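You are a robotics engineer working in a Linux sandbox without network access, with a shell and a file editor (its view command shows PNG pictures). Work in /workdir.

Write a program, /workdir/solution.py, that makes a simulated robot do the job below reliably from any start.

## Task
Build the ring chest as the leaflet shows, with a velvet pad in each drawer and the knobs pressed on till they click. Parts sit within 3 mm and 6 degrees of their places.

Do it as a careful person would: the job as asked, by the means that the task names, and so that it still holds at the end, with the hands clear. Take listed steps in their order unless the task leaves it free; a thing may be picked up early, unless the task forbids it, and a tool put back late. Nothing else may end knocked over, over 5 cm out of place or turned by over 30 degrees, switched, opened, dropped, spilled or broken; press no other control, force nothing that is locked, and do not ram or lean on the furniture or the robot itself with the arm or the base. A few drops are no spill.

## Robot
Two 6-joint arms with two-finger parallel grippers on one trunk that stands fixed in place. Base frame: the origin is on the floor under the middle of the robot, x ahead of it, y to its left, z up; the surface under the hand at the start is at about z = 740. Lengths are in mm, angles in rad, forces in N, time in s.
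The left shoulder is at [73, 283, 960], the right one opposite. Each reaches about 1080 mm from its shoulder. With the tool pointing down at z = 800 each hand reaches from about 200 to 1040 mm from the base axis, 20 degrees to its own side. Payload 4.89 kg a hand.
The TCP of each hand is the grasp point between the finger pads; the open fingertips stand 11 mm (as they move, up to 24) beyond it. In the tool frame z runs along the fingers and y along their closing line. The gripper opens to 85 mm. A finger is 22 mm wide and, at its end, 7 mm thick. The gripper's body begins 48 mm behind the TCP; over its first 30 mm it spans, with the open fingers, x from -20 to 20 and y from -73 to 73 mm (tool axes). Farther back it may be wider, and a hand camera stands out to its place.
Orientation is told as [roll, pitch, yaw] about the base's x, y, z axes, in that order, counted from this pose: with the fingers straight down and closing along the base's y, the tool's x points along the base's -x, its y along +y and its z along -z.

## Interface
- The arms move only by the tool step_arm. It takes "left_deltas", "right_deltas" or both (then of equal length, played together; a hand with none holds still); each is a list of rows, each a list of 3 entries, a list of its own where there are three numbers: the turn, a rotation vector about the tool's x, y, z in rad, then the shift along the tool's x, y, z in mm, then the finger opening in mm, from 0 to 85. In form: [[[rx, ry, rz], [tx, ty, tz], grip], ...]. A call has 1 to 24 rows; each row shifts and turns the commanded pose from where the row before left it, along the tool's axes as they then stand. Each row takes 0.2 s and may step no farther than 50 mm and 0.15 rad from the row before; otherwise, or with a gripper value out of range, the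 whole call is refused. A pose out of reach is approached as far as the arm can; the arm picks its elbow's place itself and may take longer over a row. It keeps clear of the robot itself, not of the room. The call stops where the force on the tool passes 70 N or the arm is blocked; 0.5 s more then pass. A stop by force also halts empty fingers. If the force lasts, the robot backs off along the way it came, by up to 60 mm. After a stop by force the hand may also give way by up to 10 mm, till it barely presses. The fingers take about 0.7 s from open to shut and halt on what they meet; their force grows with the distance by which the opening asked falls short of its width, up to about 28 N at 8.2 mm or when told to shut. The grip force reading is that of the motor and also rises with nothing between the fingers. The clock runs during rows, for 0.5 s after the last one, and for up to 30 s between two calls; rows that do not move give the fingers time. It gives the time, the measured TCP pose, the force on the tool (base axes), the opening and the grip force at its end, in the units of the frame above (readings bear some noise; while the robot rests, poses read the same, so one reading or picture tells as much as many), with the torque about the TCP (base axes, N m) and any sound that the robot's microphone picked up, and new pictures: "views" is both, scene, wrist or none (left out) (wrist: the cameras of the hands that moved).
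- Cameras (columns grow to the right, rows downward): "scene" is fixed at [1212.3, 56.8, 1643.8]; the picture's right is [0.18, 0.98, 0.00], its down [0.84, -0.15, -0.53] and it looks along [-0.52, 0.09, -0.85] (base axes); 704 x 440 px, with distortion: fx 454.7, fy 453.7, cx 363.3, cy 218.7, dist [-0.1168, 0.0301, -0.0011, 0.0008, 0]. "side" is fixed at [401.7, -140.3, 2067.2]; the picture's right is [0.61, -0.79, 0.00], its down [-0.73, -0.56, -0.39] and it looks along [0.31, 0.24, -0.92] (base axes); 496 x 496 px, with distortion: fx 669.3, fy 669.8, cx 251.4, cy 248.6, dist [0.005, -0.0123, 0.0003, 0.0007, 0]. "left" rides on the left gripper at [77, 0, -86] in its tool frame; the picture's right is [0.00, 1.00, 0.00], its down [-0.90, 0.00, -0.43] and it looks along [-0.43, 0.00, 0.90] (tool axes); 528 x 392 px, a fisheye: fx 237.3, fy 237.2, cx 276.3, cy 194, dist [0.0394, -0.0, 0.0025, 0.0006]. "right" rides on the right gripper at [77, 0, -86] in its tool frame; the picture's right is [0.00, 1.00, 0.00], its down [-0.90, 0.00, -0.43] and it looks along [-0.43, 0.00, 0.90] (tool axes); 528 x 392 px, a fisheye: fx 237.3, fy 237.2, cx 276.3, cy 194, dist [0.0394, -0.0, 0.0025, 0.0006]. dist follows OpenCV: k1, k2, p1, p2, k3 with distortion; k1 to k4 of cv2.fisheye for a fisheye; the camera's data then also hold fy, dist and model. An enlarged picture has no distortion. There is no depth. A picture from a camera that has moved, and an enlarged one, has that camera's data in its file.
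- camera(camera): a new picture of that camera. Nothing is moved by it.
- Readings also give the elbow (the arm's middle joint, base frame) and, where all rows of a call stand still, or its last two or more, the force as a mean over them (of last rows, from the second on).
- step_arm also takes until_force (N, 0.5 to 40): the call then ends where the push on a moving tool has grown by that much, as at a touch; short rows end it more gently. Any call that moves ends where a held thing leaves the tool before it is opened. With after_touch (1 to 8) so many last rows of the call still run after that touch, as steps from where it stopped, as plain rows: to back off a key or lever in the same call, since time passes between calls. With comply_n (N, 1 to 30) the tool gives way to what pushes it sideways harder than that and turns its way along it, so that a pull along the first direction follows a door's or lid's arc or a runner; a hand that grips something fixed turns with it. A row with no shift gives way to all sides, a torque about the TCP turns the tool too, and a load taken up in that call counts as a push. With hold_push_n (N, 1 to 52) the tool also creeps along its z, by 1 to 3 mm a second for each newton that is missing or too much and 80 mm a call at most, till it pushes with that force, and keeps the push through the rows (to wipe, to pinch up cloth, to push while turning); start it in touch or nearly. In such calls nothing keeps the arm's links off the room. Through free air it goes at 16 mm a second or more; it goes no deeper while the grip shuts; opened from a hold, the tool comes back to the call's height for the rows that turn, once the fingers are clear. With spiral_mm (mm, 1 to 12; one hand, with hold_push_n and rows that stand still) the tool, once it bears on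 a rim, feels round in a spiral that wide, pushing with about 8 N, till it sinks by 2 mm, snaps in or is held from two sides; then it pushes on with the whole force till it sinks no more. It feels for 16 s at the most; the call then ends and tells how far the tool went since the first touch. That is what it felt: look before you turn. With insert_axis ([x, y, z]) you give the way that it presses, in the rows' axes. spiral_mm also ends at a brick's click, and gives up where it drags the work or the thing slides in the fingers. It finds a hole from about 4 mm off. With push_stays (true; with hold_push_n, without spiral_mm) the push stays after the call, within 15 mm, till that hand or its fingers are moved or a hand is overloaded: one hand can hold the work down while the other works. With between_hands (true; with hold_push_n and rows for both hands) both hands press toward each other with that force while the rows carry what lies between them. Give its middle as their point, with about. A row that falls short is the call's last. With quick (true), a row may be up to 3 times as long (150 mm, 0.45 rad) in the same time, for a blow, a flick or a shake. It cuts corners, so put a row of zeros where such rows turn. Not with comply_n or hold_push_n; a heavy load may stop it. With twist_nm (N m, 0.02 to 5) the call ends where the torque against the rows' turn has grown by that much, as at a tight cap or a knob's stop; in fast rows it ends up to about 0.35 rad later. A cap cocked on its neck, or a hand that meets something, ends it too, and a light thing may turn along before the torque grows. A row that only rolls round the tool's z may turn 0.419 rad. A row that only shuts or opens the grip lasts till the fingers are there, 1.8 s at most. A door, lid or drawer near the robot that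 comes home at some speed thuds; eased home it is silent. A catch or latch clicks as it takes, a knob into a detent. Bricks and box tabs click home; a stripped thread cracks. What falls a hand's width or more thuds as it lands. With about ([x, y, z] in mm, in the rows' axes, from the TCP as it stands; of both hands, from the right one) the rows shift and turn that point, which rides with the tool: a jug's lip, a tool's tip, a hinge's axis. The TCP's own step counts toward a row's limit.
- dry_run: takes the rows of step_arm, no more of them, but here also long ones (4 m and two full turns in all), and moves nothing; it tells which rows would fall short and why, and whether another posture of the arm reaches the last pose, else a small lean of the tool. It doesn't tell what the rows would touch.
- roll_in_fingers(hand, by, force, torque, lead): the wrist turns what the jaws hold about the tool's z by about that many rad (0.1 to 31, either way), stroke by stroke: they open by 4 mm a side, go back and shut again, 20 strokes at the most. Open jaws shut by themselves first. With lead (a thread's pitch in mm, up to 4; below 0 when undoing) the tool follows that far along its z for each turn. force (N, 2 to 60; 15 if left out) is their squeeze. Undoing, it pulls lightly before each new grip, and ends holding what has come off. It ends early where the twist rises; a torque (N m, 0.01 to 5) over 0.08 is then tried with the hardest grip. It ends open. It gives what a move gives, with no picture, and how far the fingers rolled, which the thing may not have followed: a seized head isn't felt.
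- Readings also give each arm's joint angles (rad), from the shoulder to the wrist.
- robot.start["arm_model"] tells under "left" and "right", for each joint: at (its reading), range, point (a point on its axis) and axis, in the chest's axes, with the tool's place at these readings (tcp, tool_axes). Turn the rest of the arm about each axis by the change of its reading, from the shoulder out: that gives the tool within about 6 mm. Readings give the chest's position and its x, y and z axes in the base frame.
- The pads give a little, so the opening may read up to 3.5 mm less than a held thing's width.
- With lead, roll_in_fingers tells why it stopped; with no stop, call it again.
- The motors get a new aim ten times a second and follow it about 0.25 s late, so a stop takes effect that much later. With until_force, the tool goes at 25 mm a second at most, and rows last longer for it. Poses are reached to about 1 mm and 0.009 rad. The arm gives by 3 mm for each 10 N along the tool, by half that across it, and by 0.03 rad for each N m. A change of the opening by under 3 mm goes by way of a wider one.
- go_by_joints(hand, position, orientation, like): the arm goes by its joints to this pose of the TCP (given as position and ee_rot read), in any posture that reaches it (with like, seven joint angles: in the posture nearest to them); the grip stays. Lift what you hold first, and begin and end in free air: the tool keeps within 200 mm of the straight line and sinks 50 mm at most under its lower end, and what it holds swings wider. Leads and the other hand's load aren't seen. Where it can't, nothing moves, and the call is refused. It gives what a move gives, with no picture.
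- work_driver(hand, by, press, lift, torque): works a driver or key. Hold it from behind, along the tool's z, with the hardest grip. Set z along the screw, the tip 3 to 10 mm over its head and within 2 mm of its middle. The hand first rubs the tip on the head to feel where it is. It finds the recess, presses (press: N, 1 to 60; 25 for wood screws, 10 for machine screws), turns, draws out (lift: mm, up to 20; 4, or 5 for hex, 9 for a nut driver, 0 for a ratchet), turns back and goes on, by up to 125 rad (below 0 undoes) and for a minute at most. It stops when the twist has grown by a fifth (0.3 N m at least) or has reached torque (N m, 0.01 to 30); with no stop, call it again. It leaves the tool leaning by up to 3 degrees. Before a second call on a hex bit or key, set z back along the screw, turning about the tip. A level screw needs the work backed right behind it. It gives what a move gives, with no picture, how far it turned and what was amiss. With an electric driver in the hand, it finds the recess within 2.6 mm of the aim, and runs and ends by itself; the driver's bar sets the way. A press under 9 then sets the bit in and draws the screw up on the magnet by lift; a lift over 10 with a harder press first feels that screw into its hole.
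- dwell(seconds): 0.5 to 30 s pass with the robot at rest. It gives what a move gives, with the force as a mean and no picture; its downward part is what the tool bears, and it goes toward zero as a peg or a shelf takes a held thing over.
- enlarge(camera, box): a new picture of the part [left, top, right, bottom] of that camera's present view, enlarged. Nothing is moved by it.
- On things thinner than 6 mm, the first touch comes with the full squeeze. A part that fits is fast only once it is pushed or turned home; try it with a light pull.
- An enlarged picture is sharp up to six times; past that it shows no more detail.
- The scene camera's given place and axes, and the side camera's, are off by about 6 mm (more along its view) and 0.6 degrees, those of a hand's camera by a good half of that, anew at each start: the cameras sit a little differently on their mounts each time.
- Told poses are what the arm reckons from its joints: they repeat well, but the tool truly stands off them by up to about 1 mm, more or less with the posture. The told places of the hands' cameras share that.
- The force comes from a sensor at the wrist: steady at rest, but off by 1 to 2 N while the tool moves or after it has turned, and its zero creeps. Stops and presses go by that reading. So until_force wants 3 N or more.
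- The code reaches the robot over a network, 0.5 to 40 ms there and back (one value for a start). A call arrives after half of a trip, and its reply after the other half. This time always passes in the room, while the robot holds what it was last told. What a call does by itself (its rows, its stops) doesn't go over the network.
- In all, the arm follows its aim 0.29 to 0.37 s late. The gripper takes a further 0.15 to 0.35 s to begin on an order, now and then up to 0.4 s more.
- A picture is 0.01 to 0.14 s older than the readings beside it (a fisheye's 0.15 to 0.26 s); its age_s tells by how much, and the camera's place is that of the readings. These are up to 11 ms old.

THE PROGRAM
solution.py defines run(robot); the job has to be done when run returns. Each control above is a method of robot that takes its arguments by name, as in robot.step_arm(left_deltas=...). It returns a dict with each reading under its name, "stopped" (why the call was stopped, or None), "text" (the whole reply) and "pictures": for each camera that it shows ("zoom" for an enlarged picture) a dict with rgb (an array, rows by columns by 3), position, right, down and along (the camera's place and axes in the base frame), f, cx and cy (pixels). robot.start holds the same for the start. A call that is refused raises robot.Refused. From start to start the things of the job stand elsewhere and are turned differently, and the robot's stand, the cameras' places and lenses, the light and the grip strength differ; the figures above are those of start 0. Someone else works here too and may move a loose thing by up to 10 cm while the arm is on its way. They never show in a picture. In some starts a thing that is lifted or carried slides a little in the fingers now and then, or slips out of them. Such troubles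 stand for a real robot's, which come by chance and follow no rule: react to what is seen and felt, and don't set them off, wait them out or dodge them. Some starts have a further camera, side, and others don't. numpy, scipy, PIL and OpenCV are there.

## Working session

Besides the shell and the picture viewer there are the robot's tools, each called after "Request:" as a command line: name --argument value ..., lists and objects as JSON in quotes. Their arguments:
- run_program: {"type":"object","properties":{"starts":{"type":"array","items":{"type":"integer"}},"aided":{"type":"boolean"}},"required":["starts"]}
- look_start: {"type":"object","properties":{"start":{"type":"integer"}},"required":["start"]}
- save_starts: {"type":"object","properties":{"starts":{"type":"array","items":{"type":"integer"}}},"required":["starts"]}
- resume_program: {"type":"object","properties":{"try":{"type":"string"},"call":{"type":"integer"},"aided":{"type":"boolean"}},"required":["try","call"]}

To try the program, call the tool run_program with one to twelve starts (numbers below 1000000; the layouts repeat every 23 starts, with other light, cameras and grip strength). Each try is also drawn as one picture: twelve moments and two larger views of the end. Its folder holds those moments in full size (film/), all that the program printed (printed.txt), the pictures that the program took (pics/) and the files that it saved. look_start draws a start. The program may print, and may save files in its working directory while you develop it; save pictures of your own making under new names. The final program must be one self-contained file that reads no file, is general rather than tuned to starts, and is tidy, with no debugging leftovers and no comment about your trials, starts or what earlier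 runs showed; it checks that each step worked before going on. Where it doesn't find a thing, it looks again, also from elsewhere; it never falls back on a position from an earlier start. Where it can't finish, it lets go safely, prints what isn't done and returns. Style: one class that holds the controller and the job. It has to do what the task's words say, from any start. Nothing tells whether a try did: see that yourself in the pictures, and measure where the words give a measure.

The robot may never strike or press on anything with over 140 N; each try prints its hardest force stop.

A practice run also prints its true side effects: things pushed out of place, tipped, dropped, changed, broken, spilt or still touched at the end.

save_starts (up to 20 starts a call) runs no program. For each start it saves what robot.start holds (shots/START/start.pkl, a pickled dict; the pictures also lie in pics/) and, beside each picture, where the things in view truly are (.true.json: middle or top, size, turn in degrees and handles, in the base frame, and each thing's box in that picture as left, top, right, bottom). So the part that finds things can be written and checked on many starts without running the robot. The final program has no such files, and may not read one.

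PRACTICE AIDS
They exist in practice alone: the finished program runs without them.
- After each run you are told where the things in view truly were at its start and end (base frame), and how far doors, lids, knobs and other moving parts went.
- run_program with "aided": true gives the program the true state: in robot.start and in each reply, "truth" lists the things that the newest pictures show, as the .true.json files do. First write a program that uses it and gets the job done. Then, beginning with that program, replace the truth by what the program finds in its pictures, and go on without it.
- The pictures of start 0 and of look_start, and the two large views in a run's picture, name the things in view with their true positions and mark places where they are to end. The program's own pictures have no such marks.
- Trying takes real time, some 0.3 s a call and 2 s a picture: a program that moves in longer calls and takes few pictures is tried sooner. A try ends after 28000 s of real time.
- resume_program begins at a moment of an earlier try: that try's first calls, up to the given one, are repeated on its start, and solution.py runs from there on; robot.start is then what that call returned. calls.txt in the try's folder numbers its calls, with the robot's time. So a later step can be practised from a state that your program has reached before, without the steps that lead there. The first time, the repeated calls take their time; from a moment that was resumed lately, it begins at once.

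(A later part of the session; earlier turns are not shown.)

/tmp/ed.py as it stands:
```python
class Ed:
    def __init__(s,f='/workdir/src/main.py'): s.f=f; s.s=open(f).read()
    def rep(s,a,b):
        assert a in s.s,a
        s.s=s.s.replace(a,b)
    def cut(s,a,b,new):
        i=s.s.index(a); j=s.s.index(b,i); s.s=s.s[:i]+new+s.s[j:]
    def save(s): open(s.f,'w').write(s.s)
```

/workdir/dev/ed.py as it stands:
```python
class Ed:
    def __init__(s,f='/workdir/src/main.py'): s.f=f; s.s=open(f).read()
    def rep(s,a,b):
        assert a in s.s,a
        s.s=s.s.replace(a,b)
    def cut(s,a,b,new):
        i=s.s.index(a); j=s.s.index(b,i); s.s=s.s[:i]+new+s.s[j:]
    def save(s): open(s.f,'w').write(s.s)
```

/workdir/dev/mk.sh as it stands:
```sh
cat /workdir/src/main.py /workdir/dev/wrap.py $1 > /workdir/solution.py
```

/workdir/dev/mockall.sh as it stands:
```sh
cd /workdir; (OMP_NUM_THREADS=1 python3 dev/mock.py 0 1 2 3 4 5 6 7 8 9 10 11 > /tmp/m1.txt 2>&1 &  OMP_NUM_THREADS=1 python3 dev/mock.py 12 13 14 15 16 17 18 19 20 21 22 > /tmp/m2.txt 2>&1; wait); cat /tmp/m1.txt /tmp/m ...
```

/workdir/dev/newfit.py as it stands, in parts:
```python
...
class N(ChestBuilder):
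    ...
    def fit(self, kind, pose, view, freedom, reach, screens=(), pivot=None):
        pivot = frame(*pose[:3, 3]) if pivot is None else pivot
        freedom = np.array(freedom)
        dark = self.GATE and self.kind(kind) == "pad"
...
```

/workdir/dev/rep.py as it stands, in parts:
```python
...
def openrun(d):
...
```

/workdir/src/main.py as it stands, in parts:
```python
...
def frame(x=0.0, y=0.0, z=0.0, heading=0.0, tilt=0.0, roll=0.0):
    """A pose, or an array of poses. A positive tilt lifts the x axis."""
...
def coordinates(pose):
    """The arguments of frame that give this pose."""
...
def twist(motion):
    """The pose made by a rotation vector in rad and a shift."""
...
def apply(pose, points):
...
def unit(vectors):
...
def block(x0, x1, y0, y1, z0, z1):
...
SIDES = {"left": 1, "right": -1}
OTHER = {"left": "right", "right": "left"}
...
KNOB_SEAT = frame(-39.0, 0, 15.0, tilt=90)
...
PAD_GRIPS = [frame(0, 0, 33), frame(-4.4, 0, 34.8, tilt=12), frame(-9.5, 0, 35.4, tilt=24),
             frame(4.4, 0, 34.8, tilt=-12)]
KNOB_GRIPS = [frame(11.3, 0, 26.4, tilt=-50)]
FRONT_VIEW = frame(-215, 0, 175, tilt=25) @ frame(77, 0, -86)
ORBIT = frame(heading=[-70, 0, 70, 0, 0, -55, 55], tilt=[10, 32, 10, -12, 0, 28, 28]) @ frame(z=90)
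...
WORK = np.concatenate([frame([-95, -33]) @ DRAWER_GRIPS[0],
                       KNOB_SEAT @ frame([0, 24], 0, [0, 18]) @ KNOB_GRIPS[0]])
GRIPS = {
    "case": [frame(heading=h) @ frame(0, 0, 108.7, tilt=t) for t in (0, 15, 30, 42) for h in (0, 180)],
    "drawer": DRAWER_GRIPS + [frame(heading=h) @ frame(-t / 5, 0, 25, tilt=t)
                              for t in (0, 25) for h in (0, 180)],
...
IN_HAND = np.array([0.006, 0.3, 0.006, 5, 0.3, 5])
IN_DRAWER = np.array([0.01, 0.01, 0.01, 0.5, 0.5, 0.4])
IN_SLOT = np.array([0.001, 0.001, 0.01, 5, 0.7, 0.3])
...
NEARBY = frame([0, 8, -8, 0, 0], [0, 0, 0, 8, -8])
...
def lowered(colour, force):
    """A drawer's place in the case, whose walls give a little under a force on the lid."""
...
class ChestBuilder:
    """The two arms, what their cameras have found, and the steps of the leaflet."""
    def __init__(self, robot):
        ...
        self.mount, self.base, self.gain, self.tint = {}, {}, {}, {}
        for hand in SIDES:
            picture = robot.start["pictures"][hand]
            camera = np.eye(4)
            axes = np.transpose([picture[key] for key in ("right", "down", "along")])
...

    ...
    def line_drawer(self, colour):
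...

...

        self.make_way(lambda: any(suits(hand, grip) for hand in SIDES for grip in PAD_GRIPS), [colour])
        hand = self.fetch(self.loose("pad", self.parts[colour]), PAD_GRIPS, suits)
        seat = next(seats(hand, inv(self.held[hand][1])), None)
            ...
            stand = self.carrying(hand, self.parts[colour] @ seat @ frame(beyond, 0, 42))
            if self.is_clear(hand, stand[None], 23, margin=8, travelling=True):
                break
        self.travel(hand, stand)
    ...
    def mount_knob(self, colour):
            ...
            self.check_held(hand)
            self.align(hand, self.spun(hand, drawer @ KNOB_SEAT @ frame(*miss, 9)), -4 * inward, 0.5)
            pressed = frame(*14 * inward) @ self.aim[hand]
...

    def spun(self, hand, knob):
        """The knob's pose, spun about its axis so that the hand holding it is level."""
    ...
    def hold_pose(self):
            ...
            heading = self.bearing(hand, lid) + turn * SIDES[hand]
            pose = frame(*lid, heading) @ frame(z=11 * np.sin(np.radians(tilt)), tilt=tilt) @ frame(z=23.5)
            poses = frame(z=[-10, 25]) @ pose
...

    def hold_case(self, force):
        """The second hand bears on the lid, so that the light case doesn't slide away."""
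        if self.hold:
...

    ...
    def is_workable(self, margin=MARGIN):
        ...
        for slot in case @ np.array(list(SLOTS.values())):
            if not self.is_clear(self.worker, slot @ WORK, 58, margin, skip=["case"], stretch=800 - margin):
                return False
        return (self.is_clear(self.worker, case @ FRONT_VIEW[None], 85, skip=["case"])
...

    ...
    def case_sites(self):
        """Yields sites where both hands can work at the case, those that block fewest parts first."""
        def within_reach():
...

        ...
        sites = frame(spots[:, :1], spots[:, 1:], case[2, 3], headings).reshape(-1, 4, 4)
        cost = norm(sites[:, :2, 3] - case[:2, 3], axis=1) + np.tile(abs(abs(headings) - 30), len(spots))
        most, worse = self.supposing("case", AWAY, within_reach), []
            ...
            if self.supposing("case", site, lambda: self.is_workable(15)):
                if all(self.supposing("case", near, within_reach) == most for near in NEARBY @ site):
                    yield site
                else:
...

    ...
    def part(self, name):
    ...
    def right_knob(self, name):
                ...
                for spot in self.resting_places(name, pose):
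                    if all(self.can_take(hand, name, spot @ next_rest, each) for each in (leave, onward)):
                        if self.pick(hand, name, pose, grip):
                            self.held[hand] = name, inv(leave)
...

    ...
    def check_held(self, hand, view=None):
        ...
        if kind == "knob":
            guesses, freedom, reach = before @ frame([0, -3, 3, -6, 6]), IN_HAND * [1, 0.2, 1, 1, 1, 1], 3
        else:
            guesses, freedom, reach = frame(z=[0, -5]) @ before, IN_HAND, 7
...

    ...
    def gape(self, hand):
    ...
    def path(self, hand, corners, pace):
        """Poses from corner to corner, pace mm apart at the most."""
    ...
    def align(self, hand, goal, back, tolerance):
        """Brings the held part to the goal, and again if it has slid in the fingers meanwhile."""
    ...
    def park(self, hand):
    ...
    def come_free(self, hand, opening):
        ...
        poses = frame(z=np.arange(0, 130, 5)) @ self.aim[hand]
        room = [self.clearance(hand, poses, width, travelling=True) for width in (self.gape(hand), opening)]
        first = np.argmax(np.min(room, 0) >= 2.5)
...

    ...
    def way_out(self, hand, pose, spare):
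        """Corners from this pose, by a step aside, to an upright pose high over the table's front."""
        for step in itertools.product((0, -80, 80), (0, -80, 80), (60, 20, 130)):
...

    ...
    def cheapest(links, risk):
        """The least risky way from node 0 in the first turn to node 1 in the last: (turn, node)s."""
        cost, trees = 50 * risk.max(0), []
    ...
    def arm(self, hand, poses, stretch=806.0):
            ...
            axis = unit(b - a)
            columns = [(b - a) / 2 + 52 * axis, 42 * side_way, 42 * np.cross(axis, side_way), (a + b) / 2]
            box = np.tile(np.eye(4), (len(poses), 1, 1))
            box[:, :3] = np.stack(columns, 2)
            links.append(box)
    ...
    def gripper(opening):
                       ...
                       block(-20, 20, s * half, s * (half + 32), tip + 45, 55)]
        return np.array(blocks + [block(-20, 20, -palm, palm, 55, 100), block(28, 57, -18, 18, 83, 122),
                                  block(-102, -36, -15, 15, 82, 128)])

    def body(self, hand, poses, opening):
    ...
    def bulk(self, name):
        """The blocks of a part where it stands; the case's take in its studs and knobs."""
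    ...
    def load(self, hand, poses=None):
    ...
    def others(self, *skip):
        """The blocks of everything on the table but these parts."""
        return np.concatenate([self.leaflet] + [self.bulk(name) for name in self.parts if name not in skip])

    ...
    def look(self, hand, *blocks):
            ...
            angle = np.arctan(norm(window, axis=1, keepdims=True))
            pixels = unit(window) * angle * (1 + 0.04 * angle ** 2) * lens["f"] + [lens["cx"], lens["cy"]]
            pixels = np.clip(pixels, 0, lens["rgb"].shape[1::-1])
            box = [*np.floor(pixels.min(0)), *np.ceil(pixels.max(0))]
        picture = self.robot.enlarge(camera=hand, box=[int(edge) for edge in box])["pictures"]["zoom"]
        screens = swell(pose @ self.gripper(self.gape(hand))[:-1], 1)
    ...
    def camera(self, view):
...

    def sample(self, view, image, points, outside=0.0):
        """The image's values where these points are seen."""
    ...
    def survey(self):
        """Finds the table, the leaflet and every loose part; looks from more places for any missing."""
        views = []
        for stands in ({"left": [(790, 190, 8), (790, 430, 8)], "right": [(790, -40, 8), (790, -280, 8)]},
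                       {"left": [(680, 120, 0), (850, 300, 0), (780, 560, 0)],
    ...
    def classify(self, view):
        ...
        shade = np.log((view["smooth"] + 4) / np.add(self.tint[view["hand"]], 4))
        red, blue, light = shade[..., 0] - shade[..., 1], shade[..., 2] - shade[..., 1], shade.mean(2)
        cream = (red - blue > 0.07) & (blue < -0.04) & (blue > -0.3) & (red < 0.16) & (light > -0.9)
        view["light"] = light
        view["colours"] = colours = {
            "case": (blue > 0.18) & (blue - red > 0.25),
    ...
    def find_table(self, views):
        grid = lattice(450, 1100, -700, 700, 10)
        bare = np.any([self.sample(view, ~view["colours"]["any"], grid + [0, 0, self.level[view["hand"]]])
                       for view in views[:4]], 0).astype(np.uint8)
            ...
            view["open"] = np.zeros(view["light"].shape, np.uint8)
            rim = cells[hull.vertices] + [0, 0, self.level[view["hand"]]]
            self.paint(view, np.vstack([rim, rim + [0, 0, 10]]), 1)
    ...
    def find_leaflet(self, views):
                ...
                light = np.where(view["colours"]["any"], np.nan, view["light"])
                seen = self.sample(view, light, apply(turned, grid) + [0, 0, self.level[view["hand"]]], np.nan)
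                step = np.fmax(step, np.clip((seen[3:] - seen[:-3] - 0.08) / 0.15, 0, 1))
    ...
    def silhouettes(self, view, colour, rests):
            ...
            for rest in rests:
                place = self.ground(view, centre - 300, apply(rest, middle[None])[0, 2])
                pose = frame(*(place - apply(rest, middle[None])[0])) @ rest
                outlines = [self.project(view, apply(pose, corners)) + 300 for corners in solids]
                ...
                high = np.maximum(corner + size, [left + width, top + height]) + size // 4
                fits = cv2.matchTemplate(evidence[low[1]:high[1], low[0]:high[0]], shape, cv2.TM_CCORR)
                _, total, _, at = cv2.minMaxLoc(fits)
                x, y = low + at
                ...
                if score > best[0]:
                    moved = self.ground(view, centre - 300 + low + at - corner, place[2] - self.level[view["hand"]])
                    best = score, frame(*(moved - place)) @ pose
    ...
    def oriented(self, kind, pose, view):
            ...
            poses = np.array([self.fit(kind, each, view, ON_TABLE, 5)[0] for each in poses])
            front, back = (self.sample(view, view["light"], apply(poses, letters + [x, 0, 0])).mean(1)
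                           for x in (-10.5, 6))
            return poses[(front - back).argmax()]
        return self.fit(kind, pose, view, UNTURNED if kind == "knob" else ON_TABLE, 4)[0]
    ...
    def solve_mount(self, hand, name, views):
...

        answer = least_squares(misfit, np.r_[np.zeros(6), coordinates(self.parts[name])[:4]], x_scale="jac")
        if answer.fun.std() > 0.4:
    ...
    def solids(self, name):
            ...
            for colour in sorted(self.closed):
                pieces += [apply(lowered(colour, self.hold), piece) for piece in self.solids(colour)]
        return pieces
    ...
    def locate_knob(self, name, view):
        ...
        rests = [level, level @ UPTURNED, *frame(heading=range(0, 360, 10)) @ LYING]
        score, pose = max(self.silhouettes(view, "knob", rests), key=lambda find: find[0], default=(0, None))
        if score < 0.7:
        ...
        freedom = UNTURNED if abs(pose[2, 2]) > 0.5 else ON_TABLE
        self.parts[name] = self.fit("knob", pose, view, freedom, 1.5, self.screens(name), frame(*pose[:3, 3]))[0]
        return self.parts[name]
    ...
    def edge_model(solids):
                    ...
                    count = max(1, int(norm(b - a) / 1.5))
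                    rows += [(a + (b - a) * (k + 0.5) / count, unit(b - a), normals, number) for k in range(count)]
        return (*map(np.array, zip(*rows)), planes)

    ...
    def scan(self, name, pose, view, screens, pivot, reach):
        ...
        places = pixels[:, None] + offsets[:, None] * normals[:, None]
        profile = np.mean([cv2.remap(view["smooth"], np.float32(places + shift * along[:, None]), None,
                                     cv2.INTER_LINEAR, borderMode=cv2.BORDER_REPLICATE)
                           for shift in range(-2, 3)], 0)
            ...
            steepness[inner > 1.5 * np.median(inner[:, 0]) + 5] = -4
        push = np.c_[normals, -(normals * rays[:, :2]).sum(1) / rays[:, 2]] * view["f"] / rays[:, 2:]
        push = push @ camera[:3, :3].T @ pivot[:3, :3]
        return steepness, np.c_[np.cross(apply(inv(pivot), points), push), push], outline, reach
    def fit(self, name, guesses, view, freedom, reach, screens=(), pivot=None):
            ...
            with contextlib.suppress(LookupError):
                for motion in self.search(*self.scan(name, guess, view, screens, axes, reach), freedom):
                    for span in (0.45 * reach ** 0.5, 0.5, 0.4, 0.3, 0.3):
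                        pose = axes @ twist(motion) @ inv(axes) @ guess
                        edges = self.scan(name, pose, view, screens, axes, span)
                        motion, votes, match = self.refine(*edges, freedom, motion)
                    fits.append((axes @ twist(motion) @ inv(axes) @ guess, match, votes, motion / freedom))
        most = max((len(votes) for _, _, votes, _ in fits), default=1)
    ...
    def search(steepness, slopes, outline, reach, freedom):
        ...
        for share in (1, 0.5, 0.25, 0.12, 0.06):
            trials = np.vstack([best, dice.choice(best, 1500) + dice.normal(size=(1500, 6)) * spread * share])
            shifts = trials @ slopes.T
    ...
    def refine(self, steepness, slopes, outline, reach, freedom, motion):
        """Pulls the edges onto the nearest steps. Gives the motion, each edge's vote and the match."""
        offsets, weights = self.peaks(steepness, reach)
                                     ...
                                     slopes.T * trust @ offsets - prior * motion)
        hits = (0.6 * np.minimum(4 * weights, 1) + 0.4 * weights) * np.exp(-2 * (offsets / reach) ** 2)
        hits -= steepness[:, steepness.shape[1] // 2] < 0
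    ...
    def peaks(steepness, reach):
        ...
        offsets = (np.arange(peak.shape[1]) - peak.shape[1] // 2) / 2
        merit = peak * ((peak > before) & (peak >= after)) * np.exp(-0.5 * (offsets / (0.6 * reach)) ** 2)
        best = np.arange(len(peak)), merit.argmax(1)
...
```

```bash
cd /workdir; cp src/main.py dev/main_034.py; cat > /tmp/e.py <<'EOF'
import sys; sys.path.insert(0,'/workdir/dev')
from ed import Ed
e=Ed()
def R(a,b):
    assert e.s.count(a)==1,(e.s.count(a),a); e.rep(a,b)
R('''frame(0, 0, 108.7, tilt=t) for t in (0, 15, 30, 42) for h in (0, 180)],''','''frame(0, 0, 108.7, tilt=t)
             for t in (0, 15, 30, 42) for h in (0, 180)],''')
R('''for hand in SIDES for grip in PAD_GRIPS), [colour])''','''for hand in SIDES for grip in PAD_GRIPS),
                      [colour])''')
R('''            self.align(hand, self.spun(hand, drawer @ KNOB_SEAT @ frame(*miss, 9)), -4 * inward, 0.5)''','''            poised = self.spun(hand, drawer @ KNOB_SEAT @ frame(*miss, 9))
            self.align(hand, poised, -4 * inward, 0.5)''')
R('''            pose = frame(*lid, heading) @ frame(z=11 * np.sin(np.radians(tilt)), tilt=tilt) @ frame(z=23.5)''','''            tips = frame(*lid, heading) @ frame(z=11 * np.sin(np.radians(tilt)), tilt=tilt)
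            pose = tips @ frame(z=23.5)''')
R('''slot @ WORK, 58, margin, skip=["case"], stretch=800 - margin):''','''slot @ WORK, 58, margin,
                                 skip=["case"], stretch=800 - margin):''')
R('''"""Yields sites where both hands can work at the case, those that block fewest parts first."""''','''"""Yields sites where both hands can work at the case, first those that block no part."""''')
R('''        cost = norm(sites[:, :2, 3] - case[:2, 3], axis=1) + np.tile(abs(abs(headings) - 30), len(spots))''','''        awkward = np.tile(abs(abs(headings) - 30), len(spots))
        cost = norm(sites[:, :2, 3] - case[:2, 3], axis=1) + awkward''')
R('''within_reach) == most for near in NEARBY @ site):''','''within_reach) == most
                       for near in NEARBY @ site):''')
R('''spot @ next_rest, each) for each in (leave, onward)):''','''spot @ next_rest, each)
                           for each in (leave, onward)):''')
R('''            guesses, freedom, reach = before @ frame([0, -3, 3, -6, 6]), IN_HAND * [1, 0.2, 1, 1, 1, 1], 3
''','''            guesses, freedom, reach = before @ frame([0, -3, 3, -6, 6]), PINCHED, 3
''')
R('''IN_DRAWER = np.array(''','''PINCHED = np.array([0.006, 0.06, 0.006, 5, 0.3, 5])
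IN_DRAWER = np.array(''')
R('''travelling=True) for width in (self.gape(hand), opening)]''','''travelling=True)
                for width in (self.gape(hand), opening)]''')
R('''to an upright pose high over the table's front."""''','''to an upright pose high over the table."""''')
R('''"""The least risky way from node 0 in the first turn to node 1 in the last: (turn, node)s."""''','''"""The safest way from node 0 in the first turn to node 1 in the last, as (turn, node)s."""''')
R('''42 * np.cross(axis, side_way), (a + b) / 2]
            box = np.tile(np.eye(4), (len(poses), 1, 1))
            box[:, :3] = np.stack(columns, 2)''','''42 * np.cross(axis, side_way)]
            box = np.tile(np.eye(4), (len(poses), 1, 1))
            box[:, :3] = np.stack([*columns, (a + b) / 2], 2)''')
R('''55, 100), block(28, 57, -18, 18, 83, 122),
''','''55, 100),
                                  block(28, 57, -18, 18, 83, 122),
''')
R('''        return np.concatenate([self.leaflet] + [self.bulk(name) for name in self.parts if name not in skip])''','''        parts = [self.bulk(name) for name in self.parts if name not in skip]
        return np.concatenate([self.leaflet, *parts])''')
R('''            pixels = unit(window) * angle * (1 + 0.04 * angle ** 2) * lens["f"] + [lens["cx"], lens["cy"]]
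            pixels = np.clip(pixels, 0, lens["rgb"].shape[1::-1])
            box = [*np.floor(pixels.min(0)), *np.ceil(pixels.max(0))]
        picture = self.robot.enlarge(camera=hand, box=[int(edge) for edge in box])["pictures"]["zoom"]''','''            pixels = unit(window) * angle * (1 + 0.04 * angle ** 2) * lens["f"]
            pixels = np.clip(pixels + [lens["cx"], lens["cy"]], 0, lens["rgb"].shape[1::-1])
            box = [int(edge) for edge in (*np.floor(pixels.min(0)), *np.ceil(pixels.max(0)))]
        picture = self.robot.enlarge(camera=hand, box=box)["pictures"]["zoom"]''')
R('''"""Finds the table, the leaflet and every loose part; looks from more places for any missing."""''','''"""Finds the table, the leaflet and the loose parts, from more places if any is missing."""''')
e.cut('''        for stands in ({"left": [(790, 190, 8)''','''            for hand in SIDES:
                self.park(OTHER[hand])
                for x, y, tilt''','''        for stands in LOOKOUTS:
''')
R('''FRONT_VIEW = frame(''','''# Where the hands look at the table from, as x, y and tilt: at first, and if a part is missing.
LOOKOUTS = [{"left": [(790, 190, 8), (790, 430, 8)], "right": [(790, -40, 8), (790, -280, 8)]},
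            {"left": [(680, 120, 0), (850, 300, 0), (780, 560, 0)],
             "right": [(680, -60, 0), (850, -180, 0), (780, -480, 0)]}]
FRONT_VIEW = frame(''')
R('''        red, blue, light = shade[..., 0] - shade[..., 1], shade[..., 2] - shade[..., 1], shade.mean(2)''','''        red, blue = shade[..., 0] - shade[..., 1], shade[..., 2] - shade[..., 1]
        view["light"] = light = shade.mean(2)''')
R('''        view["light"] = light
''','')
R('''        bare = np.any([self.sample(view, ~view["colours"]["any"], grid + [0, 0, self.level[view["hand"]]])''','''        bare = np.any([self.sample(view, ~view["colours"]["any"], self.on_table(view, grid))''')
R('''apply(turned, grid) + [0, 0, self.level[view["hand"]]], np.nan)''','''self.on_table(view, apply(turned, grid)), np.nan)''')
R('''            rim = cells[hull.vertices] + [0, 0, self.level[view["hand"]]]''','''            rim = self.on_table(view, cells[hull.vertices])''')
R('''    def sample(self, view, image''','''    def on_table(self, view, points):
        return points + [0, 0, self.level[view["hand"]]]

    def sample(self, view, image''')
R('''                fits = cv2.matchTemplate(evidence[low[1]:high[1], low[0]:high[0]], shape, cv2.TM_CCORR)
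                _, total, _, at = cv2.minMaxLoc(fits)''','''                region = evidence[low[1]:high[1], low[0]:high[0]]
                _, total, _, at = cv2.minMaxLoc(cv2.matchTemplate(region, shape, cv2.TM_CCORR))''')
R('''                place = self.ground(view, centre - 300, apply(rest, middle[None])[0, 2])
                pose = frame(*(place - apply(rest, middle[None])[0])) @ rest''','''                heart = apply(rest, middle[None])[0]
                place = self.ground(view, centre - 300, heart[2])
                pose = frame(*(place - heart)) @ rest''')
R('''low + at - corner, place[2] - self.level[view["hand"]])''','''low + at - corner, heart[2])''')
R('''            front, back = (self.sample(view, view["light"], apply(poses, letters + [x, 0, 0])).mean(1)
                           for x in (-10.5, 6))
            return poses[(front - back).argmax()]''','''            front, back = (self.sample(view, view["light"], apply(poses, letters + [x, 0, 0]))
                           for x in (-10.5, 6))
            return poses[(front - back).mean(1).argmax()]''')
R('''        answer = least_squares(misfit, np.r_[np.zeros(6), coordinates(self.parts[name])[:4]], x_scale="jac")''','''        start = np.r_[np.zeros(6), coordinates(self.parts[name])[:4]]
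        answer = least_squares(misfit, start, x_scale="jac")''')
R('''                pieces += [apply(lowered(colour, self.hold), piece) for piece in self.solids(colour)]''','''                slot = lowered(colour, self.hold)
                pieces += [apply(slot, piece) for piece in self.solids(colour)]''')
R('''        score, pose = max(self.silhouettes(view, "knob", rests), key=lambda find: find[0], default=(0, None))''','''        finds = self.silhouettes(view, "knob", rests)
        score, pose = max(finds, key=lambda find: find[0], default=(0, None))''')
R('''        self.parts[name] = self.fit("knob", pose, view, freedom, 1.5, self.screens(name), frame(*pose[:3, 3]))[0]''','''        pivot = frame(*pose[:3, 3])
        self.parts[name] = self.fit("knob", pose, view, freedom, 1.5, self.screens(name), pivot)[0]''')
R('''unit(b - a), normals, number) for k in range(count)]''','''unit(b - a), normals, number)
                             for k in range(count)]''')
R('''        profile = np.mean([cv2.remap(view["smooth"], np.float32(places + shift * along[:, None]), None,
                                     cv2.INTER_LINEAR, borderMode=cv2.BORDER_REPLICATE)''','''        profile = np.mean([cv2.remap(view["smooth"], np.float32(places + shift * along[:, None]),
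                                     None, cv2.INTER_LINEAR, borderMode=cv2.BORDER_REPLICATE)''')
R('''        push = np.c_[normals, -(normals * rays[:, :2]).sum(1) / rays[:, 2]] * view["f"] / rays[:, 2:]
        push = push @ camera[:3, :3].T @ pivot[:3, :3]''','''        push = np.c_[normals, -(normals * rays[:, :2]).sum(1) / rays[:, 2]]
        push = (push * view["f"] / rays[:, 2:]) @ camera[:3, :3].T @ pivot[:3, :3]''')
R('''                for motion in self.search(*self.scan(name, guess, view, screens, axes, reach), freedom):''','''                edges = self.scan(name, guess, view, screens, axes, reach)
                for motion in self.search(*edges, freedom):''')
R('''                    fits.append((axes @ twist(motion) @ inv(axes) @ guess, match, votes, motion / freedom))''','''                    pose = axes @ twist(motion) @ inv(axes) @ guess
                    fits.append((pose, match, votes, motion / freedom))''')
R('''            trials = np.vstack([best, dice.choice(best, 1500) + dice.normal(size=(1500, 6)) * spread * share])''','''            variants = dice.choice(best, 1500) + dice.normal(size=(1500, 6)) * spread * share
            trials = np.vstack([best, variants])''')
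R('''"""Pulls the edges onto the nearest steps. Gives the motion, each edge's vote and the match."""''','''"""Pulls the edges onto the nearest steps. Gives the motion, their votes and the match."""''')
R('''        hits = (0.6 * np.minimum(4 * weights, 1) + 0.4 * weights) * np.exp(-2 * (offsets / reach) ** 2)''','''        strength = 0.6 * np.minimum(4 * weights, 1) + 0.4 * weights
        hits = strength * np.exp(-2 * (offsets / reach) ** 2)''')
R('''        merit = peak * ((peak > before) & (peak >= after)) * np.exp(-0.5 * (offsets / (0.6 * reach)) ** 2)''','''        nearness = np.exp(-0.5 * (offsets / (0.6 * reach)) ** 2)
        merit = peak * ((peak > before) & (peak >= after)) * nearness''')
R('''        """The second hand bears on the lid, so that the light case doesn't slide away."""''','''        """The second hand bears on the lid, so that the light case stays where it was seen."""''')
e.save()
EOF
python3 /tmp/e.py; awk 'length>100 {print NR": "$0}' src/main.py; cat > dev/same.py <<'EOF'
import sys,pickle,glob; sys.path[:0]=['src','dev']
import numpy as np, cv2, main, main_034 as old
from rep import openrun
class R: Refused=ZeroDivisionError
for d in sys.argv[1:]:
    _,V,F=openrun(d); log=pickle.load(open(f'runs/{d}/log.pkl','rb')); st=log['states'][min(log['states'])]
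    for v in V: v['smooth']=v['smooth']*np.float32(st['gain'][v['hand']])
    r=R(); r.start=log['start']; B=[m.ChestBuilder(r) for m in (main,old)]; worst=0; n=0
    for f in F[::4]+[F[0]]:
        out=[]
        for b in B:
            b.tint=dict(st['tint']); b.level=dict(f['level']); b.closed=set(f.get('closed',())); b.knobbed=set(f['knobbed']); b.hold=f.get('hold',0)
            if 'survey' in f:
                b.mount=dict(f['mount']); b.shelved=set(f['shelved']); b.interpret([dict(V[i]) for i in f['survey']]); out.append(np.array(list(b.parts.values())))
            else:
                b.mount=dict(f['mount0']); out.append(b.fit(f['kind'],f['pose'],V[f['views'][0]],*f['a'],**f['k'])[0])
        worst=max(worst,abs(out[0]-out[1]).max()); n+=1
    print(d,n,worst)
EOF
OMP_NUM_THREADS=1 python3 dev/same.py 033_start63 033_start70; timeout 500 sh dev/mockall.sh | cut -c1-60 | grep -c '!!'; cat /tmp/m1.txt /tmp/m2.txt | wc -l; head -3 /tmp/m1.txt | cut -c1-200
```

```text
033_start63 37 0
033_start70 33 2.877698079828406e-13
0
23
0 12s 221c 1992r  pL(441) cL->[820. 180. -75.](41) gL(284) pL(444) cL(130) pR->[920. -90. -45.](49) pL(763) pL(261 h33) kL(352) kL(495 h34) kL(180 h80)
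1 11s 213c 1915r  pL(366) cL->[780. 100. -15.](134) gL(307) pL(730) cL(464) pL(739) pL(267 h32) kL(238) kL(241 h61) kL(211 h92)
2 14s 234c 2124r  pL(178) cL->[800. -80. -30.](360 ^46x243) gL(332) pL(345) cL(379) pR->[ 710. -240.  101.] pL(797) pL(573 h32) kL(174) kL(230 h41) kR->[ 950.  -90. -126.](86) kL(444 h75)
```

```bash
cd /workdir; sh dev/mk.sh; cp src/main.py dev/main_035.py
```

```text
(no output)
```

Request:
run_program --starts '[74,75,76,77,78,79,80,81,82,83,84,85]'

```text
start 74: the program ran to its end; ended at 2042 s after 824 calls; force stops 0; side effects: none; picture: runs/035_start74/film.png
truly, at the start (base frame, mm): ring chest case middle [861.0, 72.0, 796.0], turned 20.0 degrees; ring drawer middle [672.0, 80.0, 755.0], turned -84.0 degrees; velvet ring pad middle [909.0, -326.0, 751.0], turned 107.0 degrees; ring drawer middle [681.0, 283.0, 755.0], turned -118.0 degrees; velvet ring pad middle [990.0, 53.0, 751.0], turned -167.0 degrees; ring drawer middle [881.0, 301.0, 755.0], turned -95.0 degrees; velvet ring pad middle [785.0, -61.0, 751.0], turned 4.0 degrees; brass drawer knob middle [850.0, -226.0, 748.0], turned 154.0 degrees; brass drawer knob middle [906.0, -210.0, 748.0], turned -54.0 degrees; brass drawer knob middle [966.0, -386.0, 748.0], turned 110.0 degrees
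truly, at the end (base frame, mm): ring chest case middle [812.0, 92.0, 796.0], turned -123.0 degrees; ring drawer middle [805.0, 96.0, 761.0], turned -123.0 degrees; velvet ring pad middle [808.0, 95.0, 794.0], turned 57.0 degrees; ring drawer middle [806.0, 96.0, 795.0], turned -123.0 degrees; velvet ring pad middle [808.0, 95.0, 829.0], turned -123.0 degrees; ring drawer middle [806.0, 96.0, 830.0], turned -123.0 degrees; velvet ring pad middle [808.0, 94.0, 760.0], turned 57.0 degrees; brass drawer knob middle [768.0, 120.0, 761.0], turned 57.0 degrees; brass drawer knob middle [769.0, 120.0, 795.0], turned 57.0 degrees; brass drawer knob middle [769.0, 120.0, 830.0], turned -123.0 degrees
                                                                                                                                                                                                                                                                                                                                                                                                                                                                                                                                                                                                                                                                                                                                                                                                                                                                                                                                                                                                                                                                                                                                                                                                                                                                                                                                                                                                                                                                                                                                                                                                                                                                                                                                                                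                                                                                                                                                                                                                                                                                                                                                                                                                                                                                                                                                                                                                                                                                                                                                                                                                    
END 3 3 3 2548

start 75: the program ran to its end; ended at 973 s after 415 calls; force stops 0; side effects: none; picture: runs/035_start75/film.png
truly, at the start (base frame, mm): ring chest case middle [923.0, 65.0, 796.0], turned -107.0 degrees; ring drawer middle [716.0, 213.0, 755.0], turned -85.0 degrees; velvet ring pad middle [739.0, -22.0, 751.0], turned 57.0 degrees; ring drawer middle [906.0, 442.0, 755.0], turned -83.0 degrees; velvet ring pad middle [898.0, -140.0, 751.0], turned 108.0 degrees; ring drawer middle [926.0, 245.0, 755.0], turned -115.0 degrees; velvet ring pad middle [816.0, -256.0, 751.0], turned 167.0 degrees; brass drawer knob middle [815.0, -102.0, 748.0], turned 134.0 degrees; brass drawer knob middle [860.0, -24.0, 748.0], turned 105.0 degrees; brass drawer knob middle [826.0, -38.0, 748.0], turned -175.0 degrees
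truly, at the end (base frame, mm): ring chest case middle [903.0, 57.0, 796.0], turned -150.0 degrees; ring drawer middle [900.0, 63.0, 761.0], turned -150.0 degrees; velvet ring pad middle [901.0, 61.0, 760.0], turned 30.0 degrees; ring drawer middle [900.0, 63.0, 795.0], turned -150.0 degrees; velvet ring pad middle [900.0, 60.0, 794.0], turned 30.0 degrees; ring drawer middle [900.0, 63.0, 830.0], turned -150.0 degrees; velvet ring pad middle [901.0, 60.0, 829.0], turned -150.0 degrees; brass drawer knob middle [878.0, 101.0, 830.0], turned 30.0 degrees; brass drawer knob middle [879.0, 101.0, 761.0], turned -150.0 degrees; brass drawer knob middle [878.0, 101.0, 795.0], turned 30.0 degrees
                                                                                                                                                                                                                                                                                                                                                                                                                                                                                                                                                                                                                                                                                                                                                                                                                                                                                                                                                                                                                                                                                                                                                                                                                                                                                                                                                                                                                                                                                                                                                                                                                                                                                                                                                                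                                                                                                                                                                                                                                                                                                                                                                                                                                                                                                                                                                                                                                                                                                                                                                                                                    
END 3 3 3 1396

start 76: the program ran to its end; ended at 1082 s after 457 calls; force stops 0; side effects: none; picture: runs/035_start76/film.png
truly, at the start (base frame, mm): ring chest case middle [855.0, 250.0, 796.0], turned 87.0 degrees; ring drawer middle [692.0, 293.0, 755.0], turned -97.0 degrees; velvet ring pad middle [890.0, 79.0, 751.0], turned 65.0 degrees; ring drawer middle [766.0, 399.0, 755.0], turned -101.0 degrees; velvet ring pad middle [827.0, -27.0, 751.0], turned 16.0 degrees; ring drawer middle [980.0, 433.0, 755.0], turned -117.0 degrees; velvet ring pad middle [690.0, 131.0, 751.0], turned 130.0 degrees; brass drawer knob middle [971.0, 281.0, 748.0], turned -154.0 degrees; brass drawer knob middle [754.0, -70.0, 748.0], turned 106.0 degrees; brass drawer knob middle [851.0, -167.0, 748.0], turned 51.0 degrees
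truly, at the end (base frame, mm): ring chest case middle [766.0, 55.0, 796.0], turned -151.0 degrees; ring drawer middle [762.0, 61.0, 761.0], turned -151.0 degrees; velvet ring pad middle [764.0, 59.0, 794.0], turned 30.0 degrees; ring drawer middle [762.0, 61.0, 795.0], turned -151.0 degrees; velvet ring pad middle [763.0, 59.0, 829.0], turned -151.0 degrees; ring drawer middle [762.0, 61.0, 830.0], turned -150.0 degrees; velvet ring pad middle [764.0, 58.0, 760.0], turned 29.0 degrees; brass drawer knob middle [740.0, 99.0, 830.0], turned -150.0 degrees; brass drawer knob middle [740.0, 99.0, 761.0], turned -151.0 degrees; brass drawer knob middle [741.0, 99.0, 795.0], turned -150.0 degrees
                                                                                                                                                                                                                                                                                                                                                                                                                                                                                                                                                                                                                                                                                                                                                                                                                                                                                                                                                                                                                                                                                                                                                                                                                                                                                                                                                                                                                                                                                                                                                                                                                                                                                                                                                               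                                                                                                                                                                                                                                                                                                                                                                                                                                                                                                                                                                                                                                                                                                                                                                                                                     
END 3 3 3 1494

start 77: the program ran to its end; ended at 961 s after 402 calls; force stops 0; side effects: none; picture: runs/035_start77/film.png
truly, at the start (base frame, mm): ring chest case middle [790.0, 179.0, 796.0], turned -117.0 degrees; ring drawer middle [728.0, 328.0, 755.0], turned -96.0 degrees; velvet ring pad middle [702.0, -166.0, 751.0], turned -12.0 degrees; ring drawer middle [701.0, 441.0, 755.0], turned -70.0 degrees; velvet ring pad middle [850.0, -167.0, 751.0], turned -95.0 degrees; ring drawer middle [941.0, 288.0, 755.0], turned -98.0 degrees; velvet ring pad middle [887.0, 32.0, 751.0], turned -76.0 degrees; brass drawer knob middle [878.0, 221.0, 748.0], turned 27.0 degrees; brass drawer knob middle [632.0, -45.0, 748.0], turned 92.0 degrees; brass drawer knob middle [903.0, 163.0, 748.0], turned 83.0 degrees
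truly, at the end (base frame, mm): ring chest case middle [786.0, 135.0, 796.0], turned -137.0 degrees; ring drawer middle [782.0, 140.0, 761.0], turned -137.0 degrees; velvet ring pad middle [784.0, 138.0, 794.0], turned -137.0 degrees; ring drawer middle [782.0, 140.0, 795.0], turned -137.0 degrees; velvet ring pad middle [783.0, 137.0, 829.0], turned -137.0 degrees; ring drawer middle [781.0, 139.0, 830.0], turned -137.0 degrees; velvet ring pad middle [784.0, 138.0, 760.0], turned -137.0 degrees; brass drawer knob middle [752.0, 172.0, 795.0], turned -137.0 degrees; brass drawer knob middle [751.0, 172.0, 830.0], turned -137.0 degrees; brass drawer knob middle [752.0, 172.0, 761.0], turned -137.0 degrees
                                                                                                                                                                                                                                                                                                                                                                                                                                                                                                                                                                                                                                                                                                                                                                                                                                                                                                                                                                                                                                                                                                                                                                                                                                                                                                                                                                                                                                                                                                                                                                                                                                                                                                                                                 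                                                                                                                                                                                                                                                                                                                                                                                                                                                                                                                                                                                                                                                                                                                                                                                                                                   
END 3 3 3 1357

start 78: the program ran to its end; ended at 979 s after 419 calls; force stops 0; side effects: none; picture: runs/035_start78/film.png
truly, at the start (base frame, mm): ring chest case middle [832.0, 144.0, 796.0], turned -67.0 degrees; ring drawer middle [689.0, 171.0, 755.0], turned -97.0 degrees; velvet ring pad middle [693.0, -34.0, 751.0], turned -29.0 degrees; ring drawer middle [778.0, 414.0, 755.0], turned -114.0 degrees; velvet ring pad middle [822.0, -124.0, 751.0], turned 60.0 degrees; ring drawer middle [891.0, 274.0, 755.0], turned -92.0 degrees; velvet ring pad middle [791.0, -40.0, 751.0], turned -86.0 degrees; brass drawer knob middle [832.0, 23.0, 748.0], turned -138.0 degrees; brass drawer knob middle [738.0, 87.0, 748.0], turned -73.0 degrees; brass drawer knob middle [816.0, -248.0, 748.0], turned -17.0 degrees
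truly, at the end (base frame, mm): ring chest case middle [911.0, 53.0, 796.0], turned -152.0 degrees; ring drawer middle [907.0, 58.0, 761.0], turned -152.0 degrees; velvet ring pad middle [909.0, 55.0, 760.0], turned -152.0 degrees; ring drawer middle [907.0, 58.0, 795.0], turned -152.0 degrees; velvet ring pad middle [909.0, 56.0, 829.0], turned 29.0 degrees; ring drawer middle [907.0, 59.0, 830.0], turned -152.0 degrees; velvet ring pad middle [908.0, 55.0, 794.0], turned -151.0 degrees; brass drawer knob middle [886.0, 97.0, 761.0], turned 28.0 degrees; brass drawer knob middle [886.0, 97.0, 795.0], turned 28.0 degrees; brass drawer knob middle [887.0, 97.0, 830.0], turned -152.0 degrees
                                                                                                                                                                                                                                                                                                                                                                                                                                                                                                                                                                                                                                                                                                                                                                                                                                                                                                                                                                                                                                                                                                                                                                                                                                                                                                                                                                                                                                                                                                                                                                                                                                                                                                                                                                 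                                                                                                                                                                                                                                                                                                                                                                                                                                                                                                                                                                                                                                                                                                                                                                                                                   
END 3 3 3 1433

start 79: the program ran to its end; ended at 2290 s after 931 calls; force stops 0; side effects: none; picture: runs/035_start79/film.png
truly, at the start (base frame, mm): ring chest case middle [809.0, -191.0, 796.0], turned -163.0 degrees; ring drawer middle [682.0, 114.0, 755.0], turned -100.0 degrees; velvet ring pad middle [921.0, -253.0, 751.0], turned 173.0 degrees; ring drawer middle [818.0, 364.0, 755.0], turned -98.0 degrees; velvet ring pad middle [671.0, -227.0, 751.0], turned -75.0 degrees; ring drawer middle [942.0, 279.0, 755.0], turned -94.0 degrees; velvet ring pad middle [898.0, -33.0, 751.0], turned 86.0 degrees; brass drawer knob middle [757.0, 141.0, 748.0], turned 132.0 degrees; brass drawer knob middle [761.0, -40.0, 748.0], turned 54.0 degrees; brass drawer knob middle [932.0, -102.0, 748.0], turned -174.0 degrees
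truly, at the end (base frame, mm): ring chest case middle [809.0, -191.0, 796.0], turned -163.0 degrees; ring drawer middle [676.0, 120.0, 755.0], turned -94.0 degrees; velvet ring pad middle [921.0, -253.0, 751.0], turned 173.0 degrees; ring drawer middle [818.0, 364.0, 755.0], turned -98.0 degrees; velvet ring pad middle [671.0, -227.0, 751.0], turned -75.0 degrees; ring drawer middle [942.0, 279.0, 755.0], turned -94.0 degrees; velvet ring pad middle [679.0, 120.0, 754.0], turned 87.0 degrees; brass drawer knob middle [757.0, 141.0, 748.0], turned 132.0 degrees; brass drawer knob middle [761.0, -40.0, 748.0], turned 54.0 degrees; brass drawer knob middle [932.0, -102.0, 748.0], turned -174.0 degrees
                                                                                                                                                                                                                                                                                                                                                                                                                                                                                                                                                                                                                                                                                                                                                                                                                                                                                                                                                                                                                                                                                                                                                                                                                                                                                                                                                                                                                                                                                                                                                                                                                                                                                                                                                       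                                                                                                                                                                                                                                                                                                                                                                                                                                                                                                                                                                                                                                                                                                                                                                                                                             
END 1 0 0 2553

start 80: the program ran to its end; ended at 1026 s after 437 calls; force stops 0; side effects: none; picture: runs/035_start80/film.png
truly, at the start (base frame, mm): ring chest case middle [897.0, 23.0, 796.0], turned 49.0 degrees; ring drawer middle [683.0, 300.0, 755.0], turned -121.0 degrees; velvet ring pad middle [903.0, 184.0, 751.0], turned -39.0 degrees; ring drawer middle [698.0, 415.0, 755.0], turned -87.0 degrees; velvet ring pad middle [930.0, -155.0, 751.0], turned -149.0 degrees; ring drawer middle [878.0, 379.0, 755.0], turned -83.0 degrees; velvet ring pad middle [809.0, -113.0, 751.0], turned 179.0 degrees; brass drawer knob middle [771.0, 96.0, 748.0], turned -69.0 degrees; brass drawer knob middle [770.0, 12.0, 748.0], turned -118.0 degrees; brass drawer knob middle [734.0, -78.0, 748.0], turned 89.0 degrees
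truly, at the end (base frame, mm): ring chest case middle [888.0, -7.0, 796.0], turned -166.0 degrees; ring drawer middle [887.0, 0.0, 761.0], turned -166.0 degrees; velvet ring pad middle [888.0, -3.0, 760.0], turned -166.0 degrees; ring drawer middle [886.0, 0.0, 795.0], turned -166.0 degrees; velvet ring pad middle [886.0, -3.0, 829.0], turned -166.0 degrees; ring drawer middle [886.0, 0.0, 830.0], turned -166.0 degrees; velvet ring pad middle [888.0, -3.0, 794.0], turned -166.0 degrees; brass drawer knob middle [876.0, 43.0, 795.0], turned 13.0 degrees; brass drawer knob middle [876.0, 43.0, 761.0], turned 14.0 degrees; brass drawer knob middle [875.0, 43.0, 830.0], turned -166.0 degrees
                                                                                                                                                                                                                                                                                                                                                                                                                                                                                                                                                                                                                                                                                                                                                                                                                                                                                                                                                                                                                                                                                                                                                                                                                                                                                                                                                                                                                                                                                                                                                                                                                                                                                                                                                                  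                                                                                                                                                                                                                                                                                                                                                                                                                                                                                                                                                                                                                                                                                                                                                                                                                  
END 3 3 3 1483

start 81: the program ran to its end; ended at 1005 s after 428 calls; force stops 0; side effects: none; picture: runs/035_start81/film.png
truly, at the start (base frame, mm): ring chest case middle [850.0, 226.0, 796.0], turned 1.0 degrees; ring drawer middle [676.0, 277.0, 755.0], turned -122.0 degrees; velvet ring pad middle [875.0, 15.0, 751.0], turned -95.0 degrees; ring drawer middle [699.0, 379.0, 755.0], turned -101.0 degrees; velvet ring pad middle [699.0, -248.0, 751.0], turned -53.0 degrees; ring drawer middle [973.0, 345.0, 755.0], turned -122.0 degrees; velvet ring pad middle [718.0, -135.0, 751.0], turned 72.0 degrees; brass drawer knob middle [772.0, 45.0, 748.0], turned -66.0 degrees; brass drawer knob middle [892.0, -109.0, 748.0], turned 168.0 degrees; brass drawer knob middle [873.0, -201.0, 748.0], turned 123.0 degrees
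truly, at the end (base frame, mm): ring chest case middle [843.0, 156.0, 796.0], turned -165.0 degrees; ring drawer middle [841.0, 163.0, 761.0], turned -165.0 degrees; velvet ring pad middle [842.0, 160.0, 760.0], turned -165.0 degrees; ring drawer middle [841.0, 163.0, 795.0], turned -165.0 degrees; velvet ring pad middle [842.0, 161.0, 829.0], turned 15.0 degrees; ring drawer middle [841.0, 163.0, 830.0], turned -165.0 degrees; velvet ring pad middle [842.0, 160.0, 794.0], turned 16.0 degrees; brass drawer knob middle [829.0, 205.0, 761.0], turned 15.0 degrees; brass drawer knob middle [830.0, 206.0, 795.0], turned -165.0 degrees; brass drawer knob middle [830.0, 206.0, 830.0], turned -165.0 degrees
                                                                                                                                                                                                                                                                                                                                                                                                                                                                                                                                                                                                                                                                                                                                                                                                                                                                                                                                                                                                                                                                                                                                                                                                                                                                                                                                                                                                                                                                                                                                                                                                                                                                                                                                                       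                                                                                                                                                                                                                                                                                                                                                                                                                                                                                                                                                                                                                                                                                                                                                                                                                             
END 3 3 3 1367

start 82: the program ran to its end; ended at 1012 s after 421 calls; force stops 0; side effects: none; picture: runs/035_start82/film.png
truly, at the start (base frame, mm): ring chest case middle [808.0, 36.0, 796.0], turned -26.0 degrees; ring drawer middle [842.0, 220.0, 755.0], turned -88.0 degrees; velvet ring pad middle [945.0, -208.0, 751.0], turned -59.0 degrees; ring drawer middle [858.0, 434.0, 755.0], turned -75.0 degrees; velvet ring pad middle [949.0, -38.0, 751.0], turned -73.0 degrees; ring drawer middle [761.0, 325.0, 755.0], turned -54.0 degrees; velvet ring pad middle [694.0, -210.0, 751.0], turned 102.0 degrees; brass drawer knob middle [748.0, 193.0, 748.0], turned -62.0 degrees; brass drawer knob middle [745.0, -105.0, 748.0], turned 89.0 degrees; brass drawer knob middle [862.0, -78.0, 748.0], turned 143.0 degrees
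truly, at the end (base frame, mm): ring chest case middle [810.0, 35.0, 796.0], turned -122.0 degrees; ring drawer middle [804.0, 39.0, 761.0], turned -122.0 degrees; velvet ring pad middle [806.0, 38.0, 829.0], turned -121.0 degrees; ring drawer middle [804.0, 39.0, 795.0], turned -122.0 degrees; velvet ring pad middle [807.0, 38.0, 794.0], turned -121.0 degrees; ring drawer middle [804.0, 40.0, 830.0], turned -122.0 degrees; velvet ring pad middle [807.0, 37.0, 760.0], turned 59.0 degrees; brass drawer knob middle [766.0, 63.0, 830.0], turned 58.0 degrees; brass drawer knob middle [767.0, 63.0, 795.0], turned -122.0 degrees; brass drawer knob middle [767.0, 63.0, 761.0], turned -122.0 degrees
                                                                                                                                                                                                                                                                                                                                                                                                                                                                                                                                                                                                                                                                                                                                                                                                                                                                                                                                                                                                                                                                                                                                                                                                                                                                                                                                                                                                                                                                                                                                                                                                                                                                                                                                                               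                                                                                                                                                                                                                                                                                                                                                                                                                                                                                                                                                                                                                                                                                                                                                                                                                     
END 3 3 3 1423

start 83: the program ran to its end; ended at 892 s after 389 calls; force stops 0; side effects: none; picture: runs/035_start83/film.png
truly, at the start (base frame, mm): ring chest case middle [920.0, 308.0, 796.0], turned 160.0 degrees; ring drawer middle [678.0, 339.0, 755.0], turned -96.0 degrees; velvet ring pad middle [929.0, 179.0, 751.0], turned -141.0 degrees; ring drawer middle [759.0, 506.0, 755.0], turned -101.0 degrees; velvet ring pad middle [737.0, -169.0, 751.0], turned -143.0 degrees; ring drawer middle [940.0, 428.0, 755.0], turned -80.0 degrees; velvet ring pad middle [736.0, 121.0, 751.0], turned -94.0 degrees; brass drawer knob middle [860.0, 226.0, 748.0], turned -47.0 degrees; brass drawer knob middle [781.0, 245.0, 748.0], turned 166.0 degrees; brass drawer knob middle [745.0, -2.0, 748.0], turned -23.0 degrees
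truly, at the end (base frame, mm): ring chest case middle [786.0, 117.0, 796.0], turned -136.0 degrees; ring drawer middle [781.0, 122.0, 761.0], turned -136.0 degrees; velvet ring pad middle [783.0, 120.0, 794.0], turned -135.0 degrees; ring drawer middle [781.0, 122.0, 795.0], turned -136.0 degrees; velvet ring pad middle [782.0, 120.0, 829.0], turned -135.0 degrees; ring drawer middle [781.0, 122.0, 830.0], turned -136.0 degrees; velvet ring pad middle [782.0, 120.0, 760.0], turned -135.0 degrees; brass drawer knob middle [750.0, 153.0, 830.0], turned -136.0 degrees; brass drawer knob middle [750.0, 153.0, 761.0], turned 44.0 degrees; brass drawer knob middle [750.0, 153.0, 795.0], turned 44.0 degrees
                                                                                                                                                                                                                                                                                                                                                                                                                                                                                                                                                                                                                                                                                                                                                                                                                                                                                                                                                                                                                                                                                                                                                                                                                                                                                                                                                                                                                                                                                                                                                                                                                                                                                                                                                     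                                                                                                                                                                                                                                                                                                                                                                                                                                                                                                                                                                                                                                                                                                                                                                                                                               
END 3 3 3 1250

start 84: the program ran to its end; ended at 1065 s after 450 calls; force stops 0; side effects: none; picture: runs/035_start84/film.png
truly, at the start (base frame, mm): ring chest case middle [877.0, 71.0, 796.0], turned 99.0 degrees; ring drawer middle [751.0, 133.0, 755.0], turned -59.0 degrees; velvet ring pad middle [711.0, -127.0, 751.0], turned 15.0 degrees; ring drawer middle [749.0, 320.0, 755.0], turned -85.0 degrees; velvet ring pad middle [757.0, -14.0, 751.0], turned -16.0 degrees; ring drawer middle [897.0, 193.0, 755.0], turned -87.0 degrees; velvet ring pad middle [670.0, -342.0, 751.0], turned 56.0 degrees; brass drawer knob middle [808.0, -82.0, 748.0], turned -54.0 degrees; brass drawer knob middle [858.0, -72.0, 748.0], turned 165.0 degrees; brass drawer knob middle [972.0, -94.0, 748.0], turned 24.0 degrees
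truly, at the end (base frame, mm): ring chest case middle [807.0, -3.0, 796.0], turned -106.0 degrees; ring drawer middle [800.0, -1.0, 761.0], turned -106.0 degrees; velvet ring pad middle [803.0, -3.0, 794.0], turned 74.0 degrees; ring drawer middle [800.0, -1.0, 795.0], turned -106.0 degrees; velvet ring pad middle [803.0, -1.0, 760.0], turned -107.0 degrees; ring drawer middle [800.0, -1.0, 830.0], turned -106.0 degrees; velvet ring pad middle [803.0, -2.0, 829.0], turned 74.0 degrees; brass drawer knob middle [758.0, 11.0, 761.0], turned 74.0 degrees; brass drawer knob middle [758.0, 11.0, 795.0], turned -106.0 degrees; brass drawer knob middle [758.0, 11.0, 830.0], turned -106.0 degrees
                                                                                                                                                                                                                                                                                                                                                                                                                                                                                                                                                                                                                                                                                                                                                                                                                                                                                                                                                                                                                                                                                                                                                                                                                                                                                                                                                                                                                                                                                                                                                                                                                                                                                                                                                                 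                                                                                                                                                                                                                                                                                                                                                                                                                                                                                                                                                                                                                                                                                                                                                                                                                   
END 3 3 3 1460

start 85: the program ran to its end; ended at 968 s after 412 calls; force stops 0; side effects: none; picture: runs/035_start85/film.png
truly, at the start (base frame, mm): ring chest case middle [895.0, 214.0, 796.0], turned 75.0 degrees; ring drawer middle [687.0, 162.0, 755.0], turned -56.0 degrees; velvet ring pad middle [874.0, 99.0, 751.0], turned -86.0 degrees; ring drawer middle [841.0, 455.0, 755.0], turned -102.0 degrees; velvet ring pad middle [693.0, -106.0, 751.0], turned 70.0 degrees; ring drawer middle [934.0, 327.0, 755.0], turned -83.0 degrees; velvet ring pad middle [825.0, -259.0, 751.0], turned 102.0 degrees; brass drawer knob middle [824.0, -123.0, 748.0], turned 25.0 degrees; brass drawer knob middle [703.0, 34.0, 748.0], turned -144.0 degrees; brass drawer knob middle [798.0, -24.0, 748.0], turned 60.0 degrees
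truly, at the end (base frame, mm): ring chest case middle [845.0, 153.0, 796.0], turned -151.0 degrees; ring drawer middle [841.0, 160.0, 761.0], turned -151.0 degrees; velvet ring pad middle [843.0, 157.0, 760.0], turned -151.0 degrees; ring drawer middle [841.0, 159.0, 795.0], turned -151.0 degrees; velvet ring pad middle [843.0, 157.0, 794.0], turned 28.0 degrees; ring drawer middle [841.0, 159.0, 830.0], turned -151.0 degrees; velvet ring pad middle [842.0, 157.0, 829.0], turned 29.0 degrees; brass drawer knob middle [820.0, 198.0, 830.0], turned -151.0 degrees; brass drawer knob middle [820.0, 198.0, 761.0], turned 29.0 degrees; brass drawer knob middle [820.0, 198.0, 795.0], turned -151.0 degrees
                                                                                                                                                                                                                                                                                                                                                                                                                                                                                                                                                                                                                                                                                                                                                                                                                                                                                                                                                                                                                                                                                                                                                                                                                                                                                                                                                                                                                                                                                                                                                                                                                                                                                                                                                       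                                                                                                                                                                                                                                                                                                                                                                                                                                                                                                                                                                                                                                                                                                                                                                                                                             
END 3 3 3 1363
```

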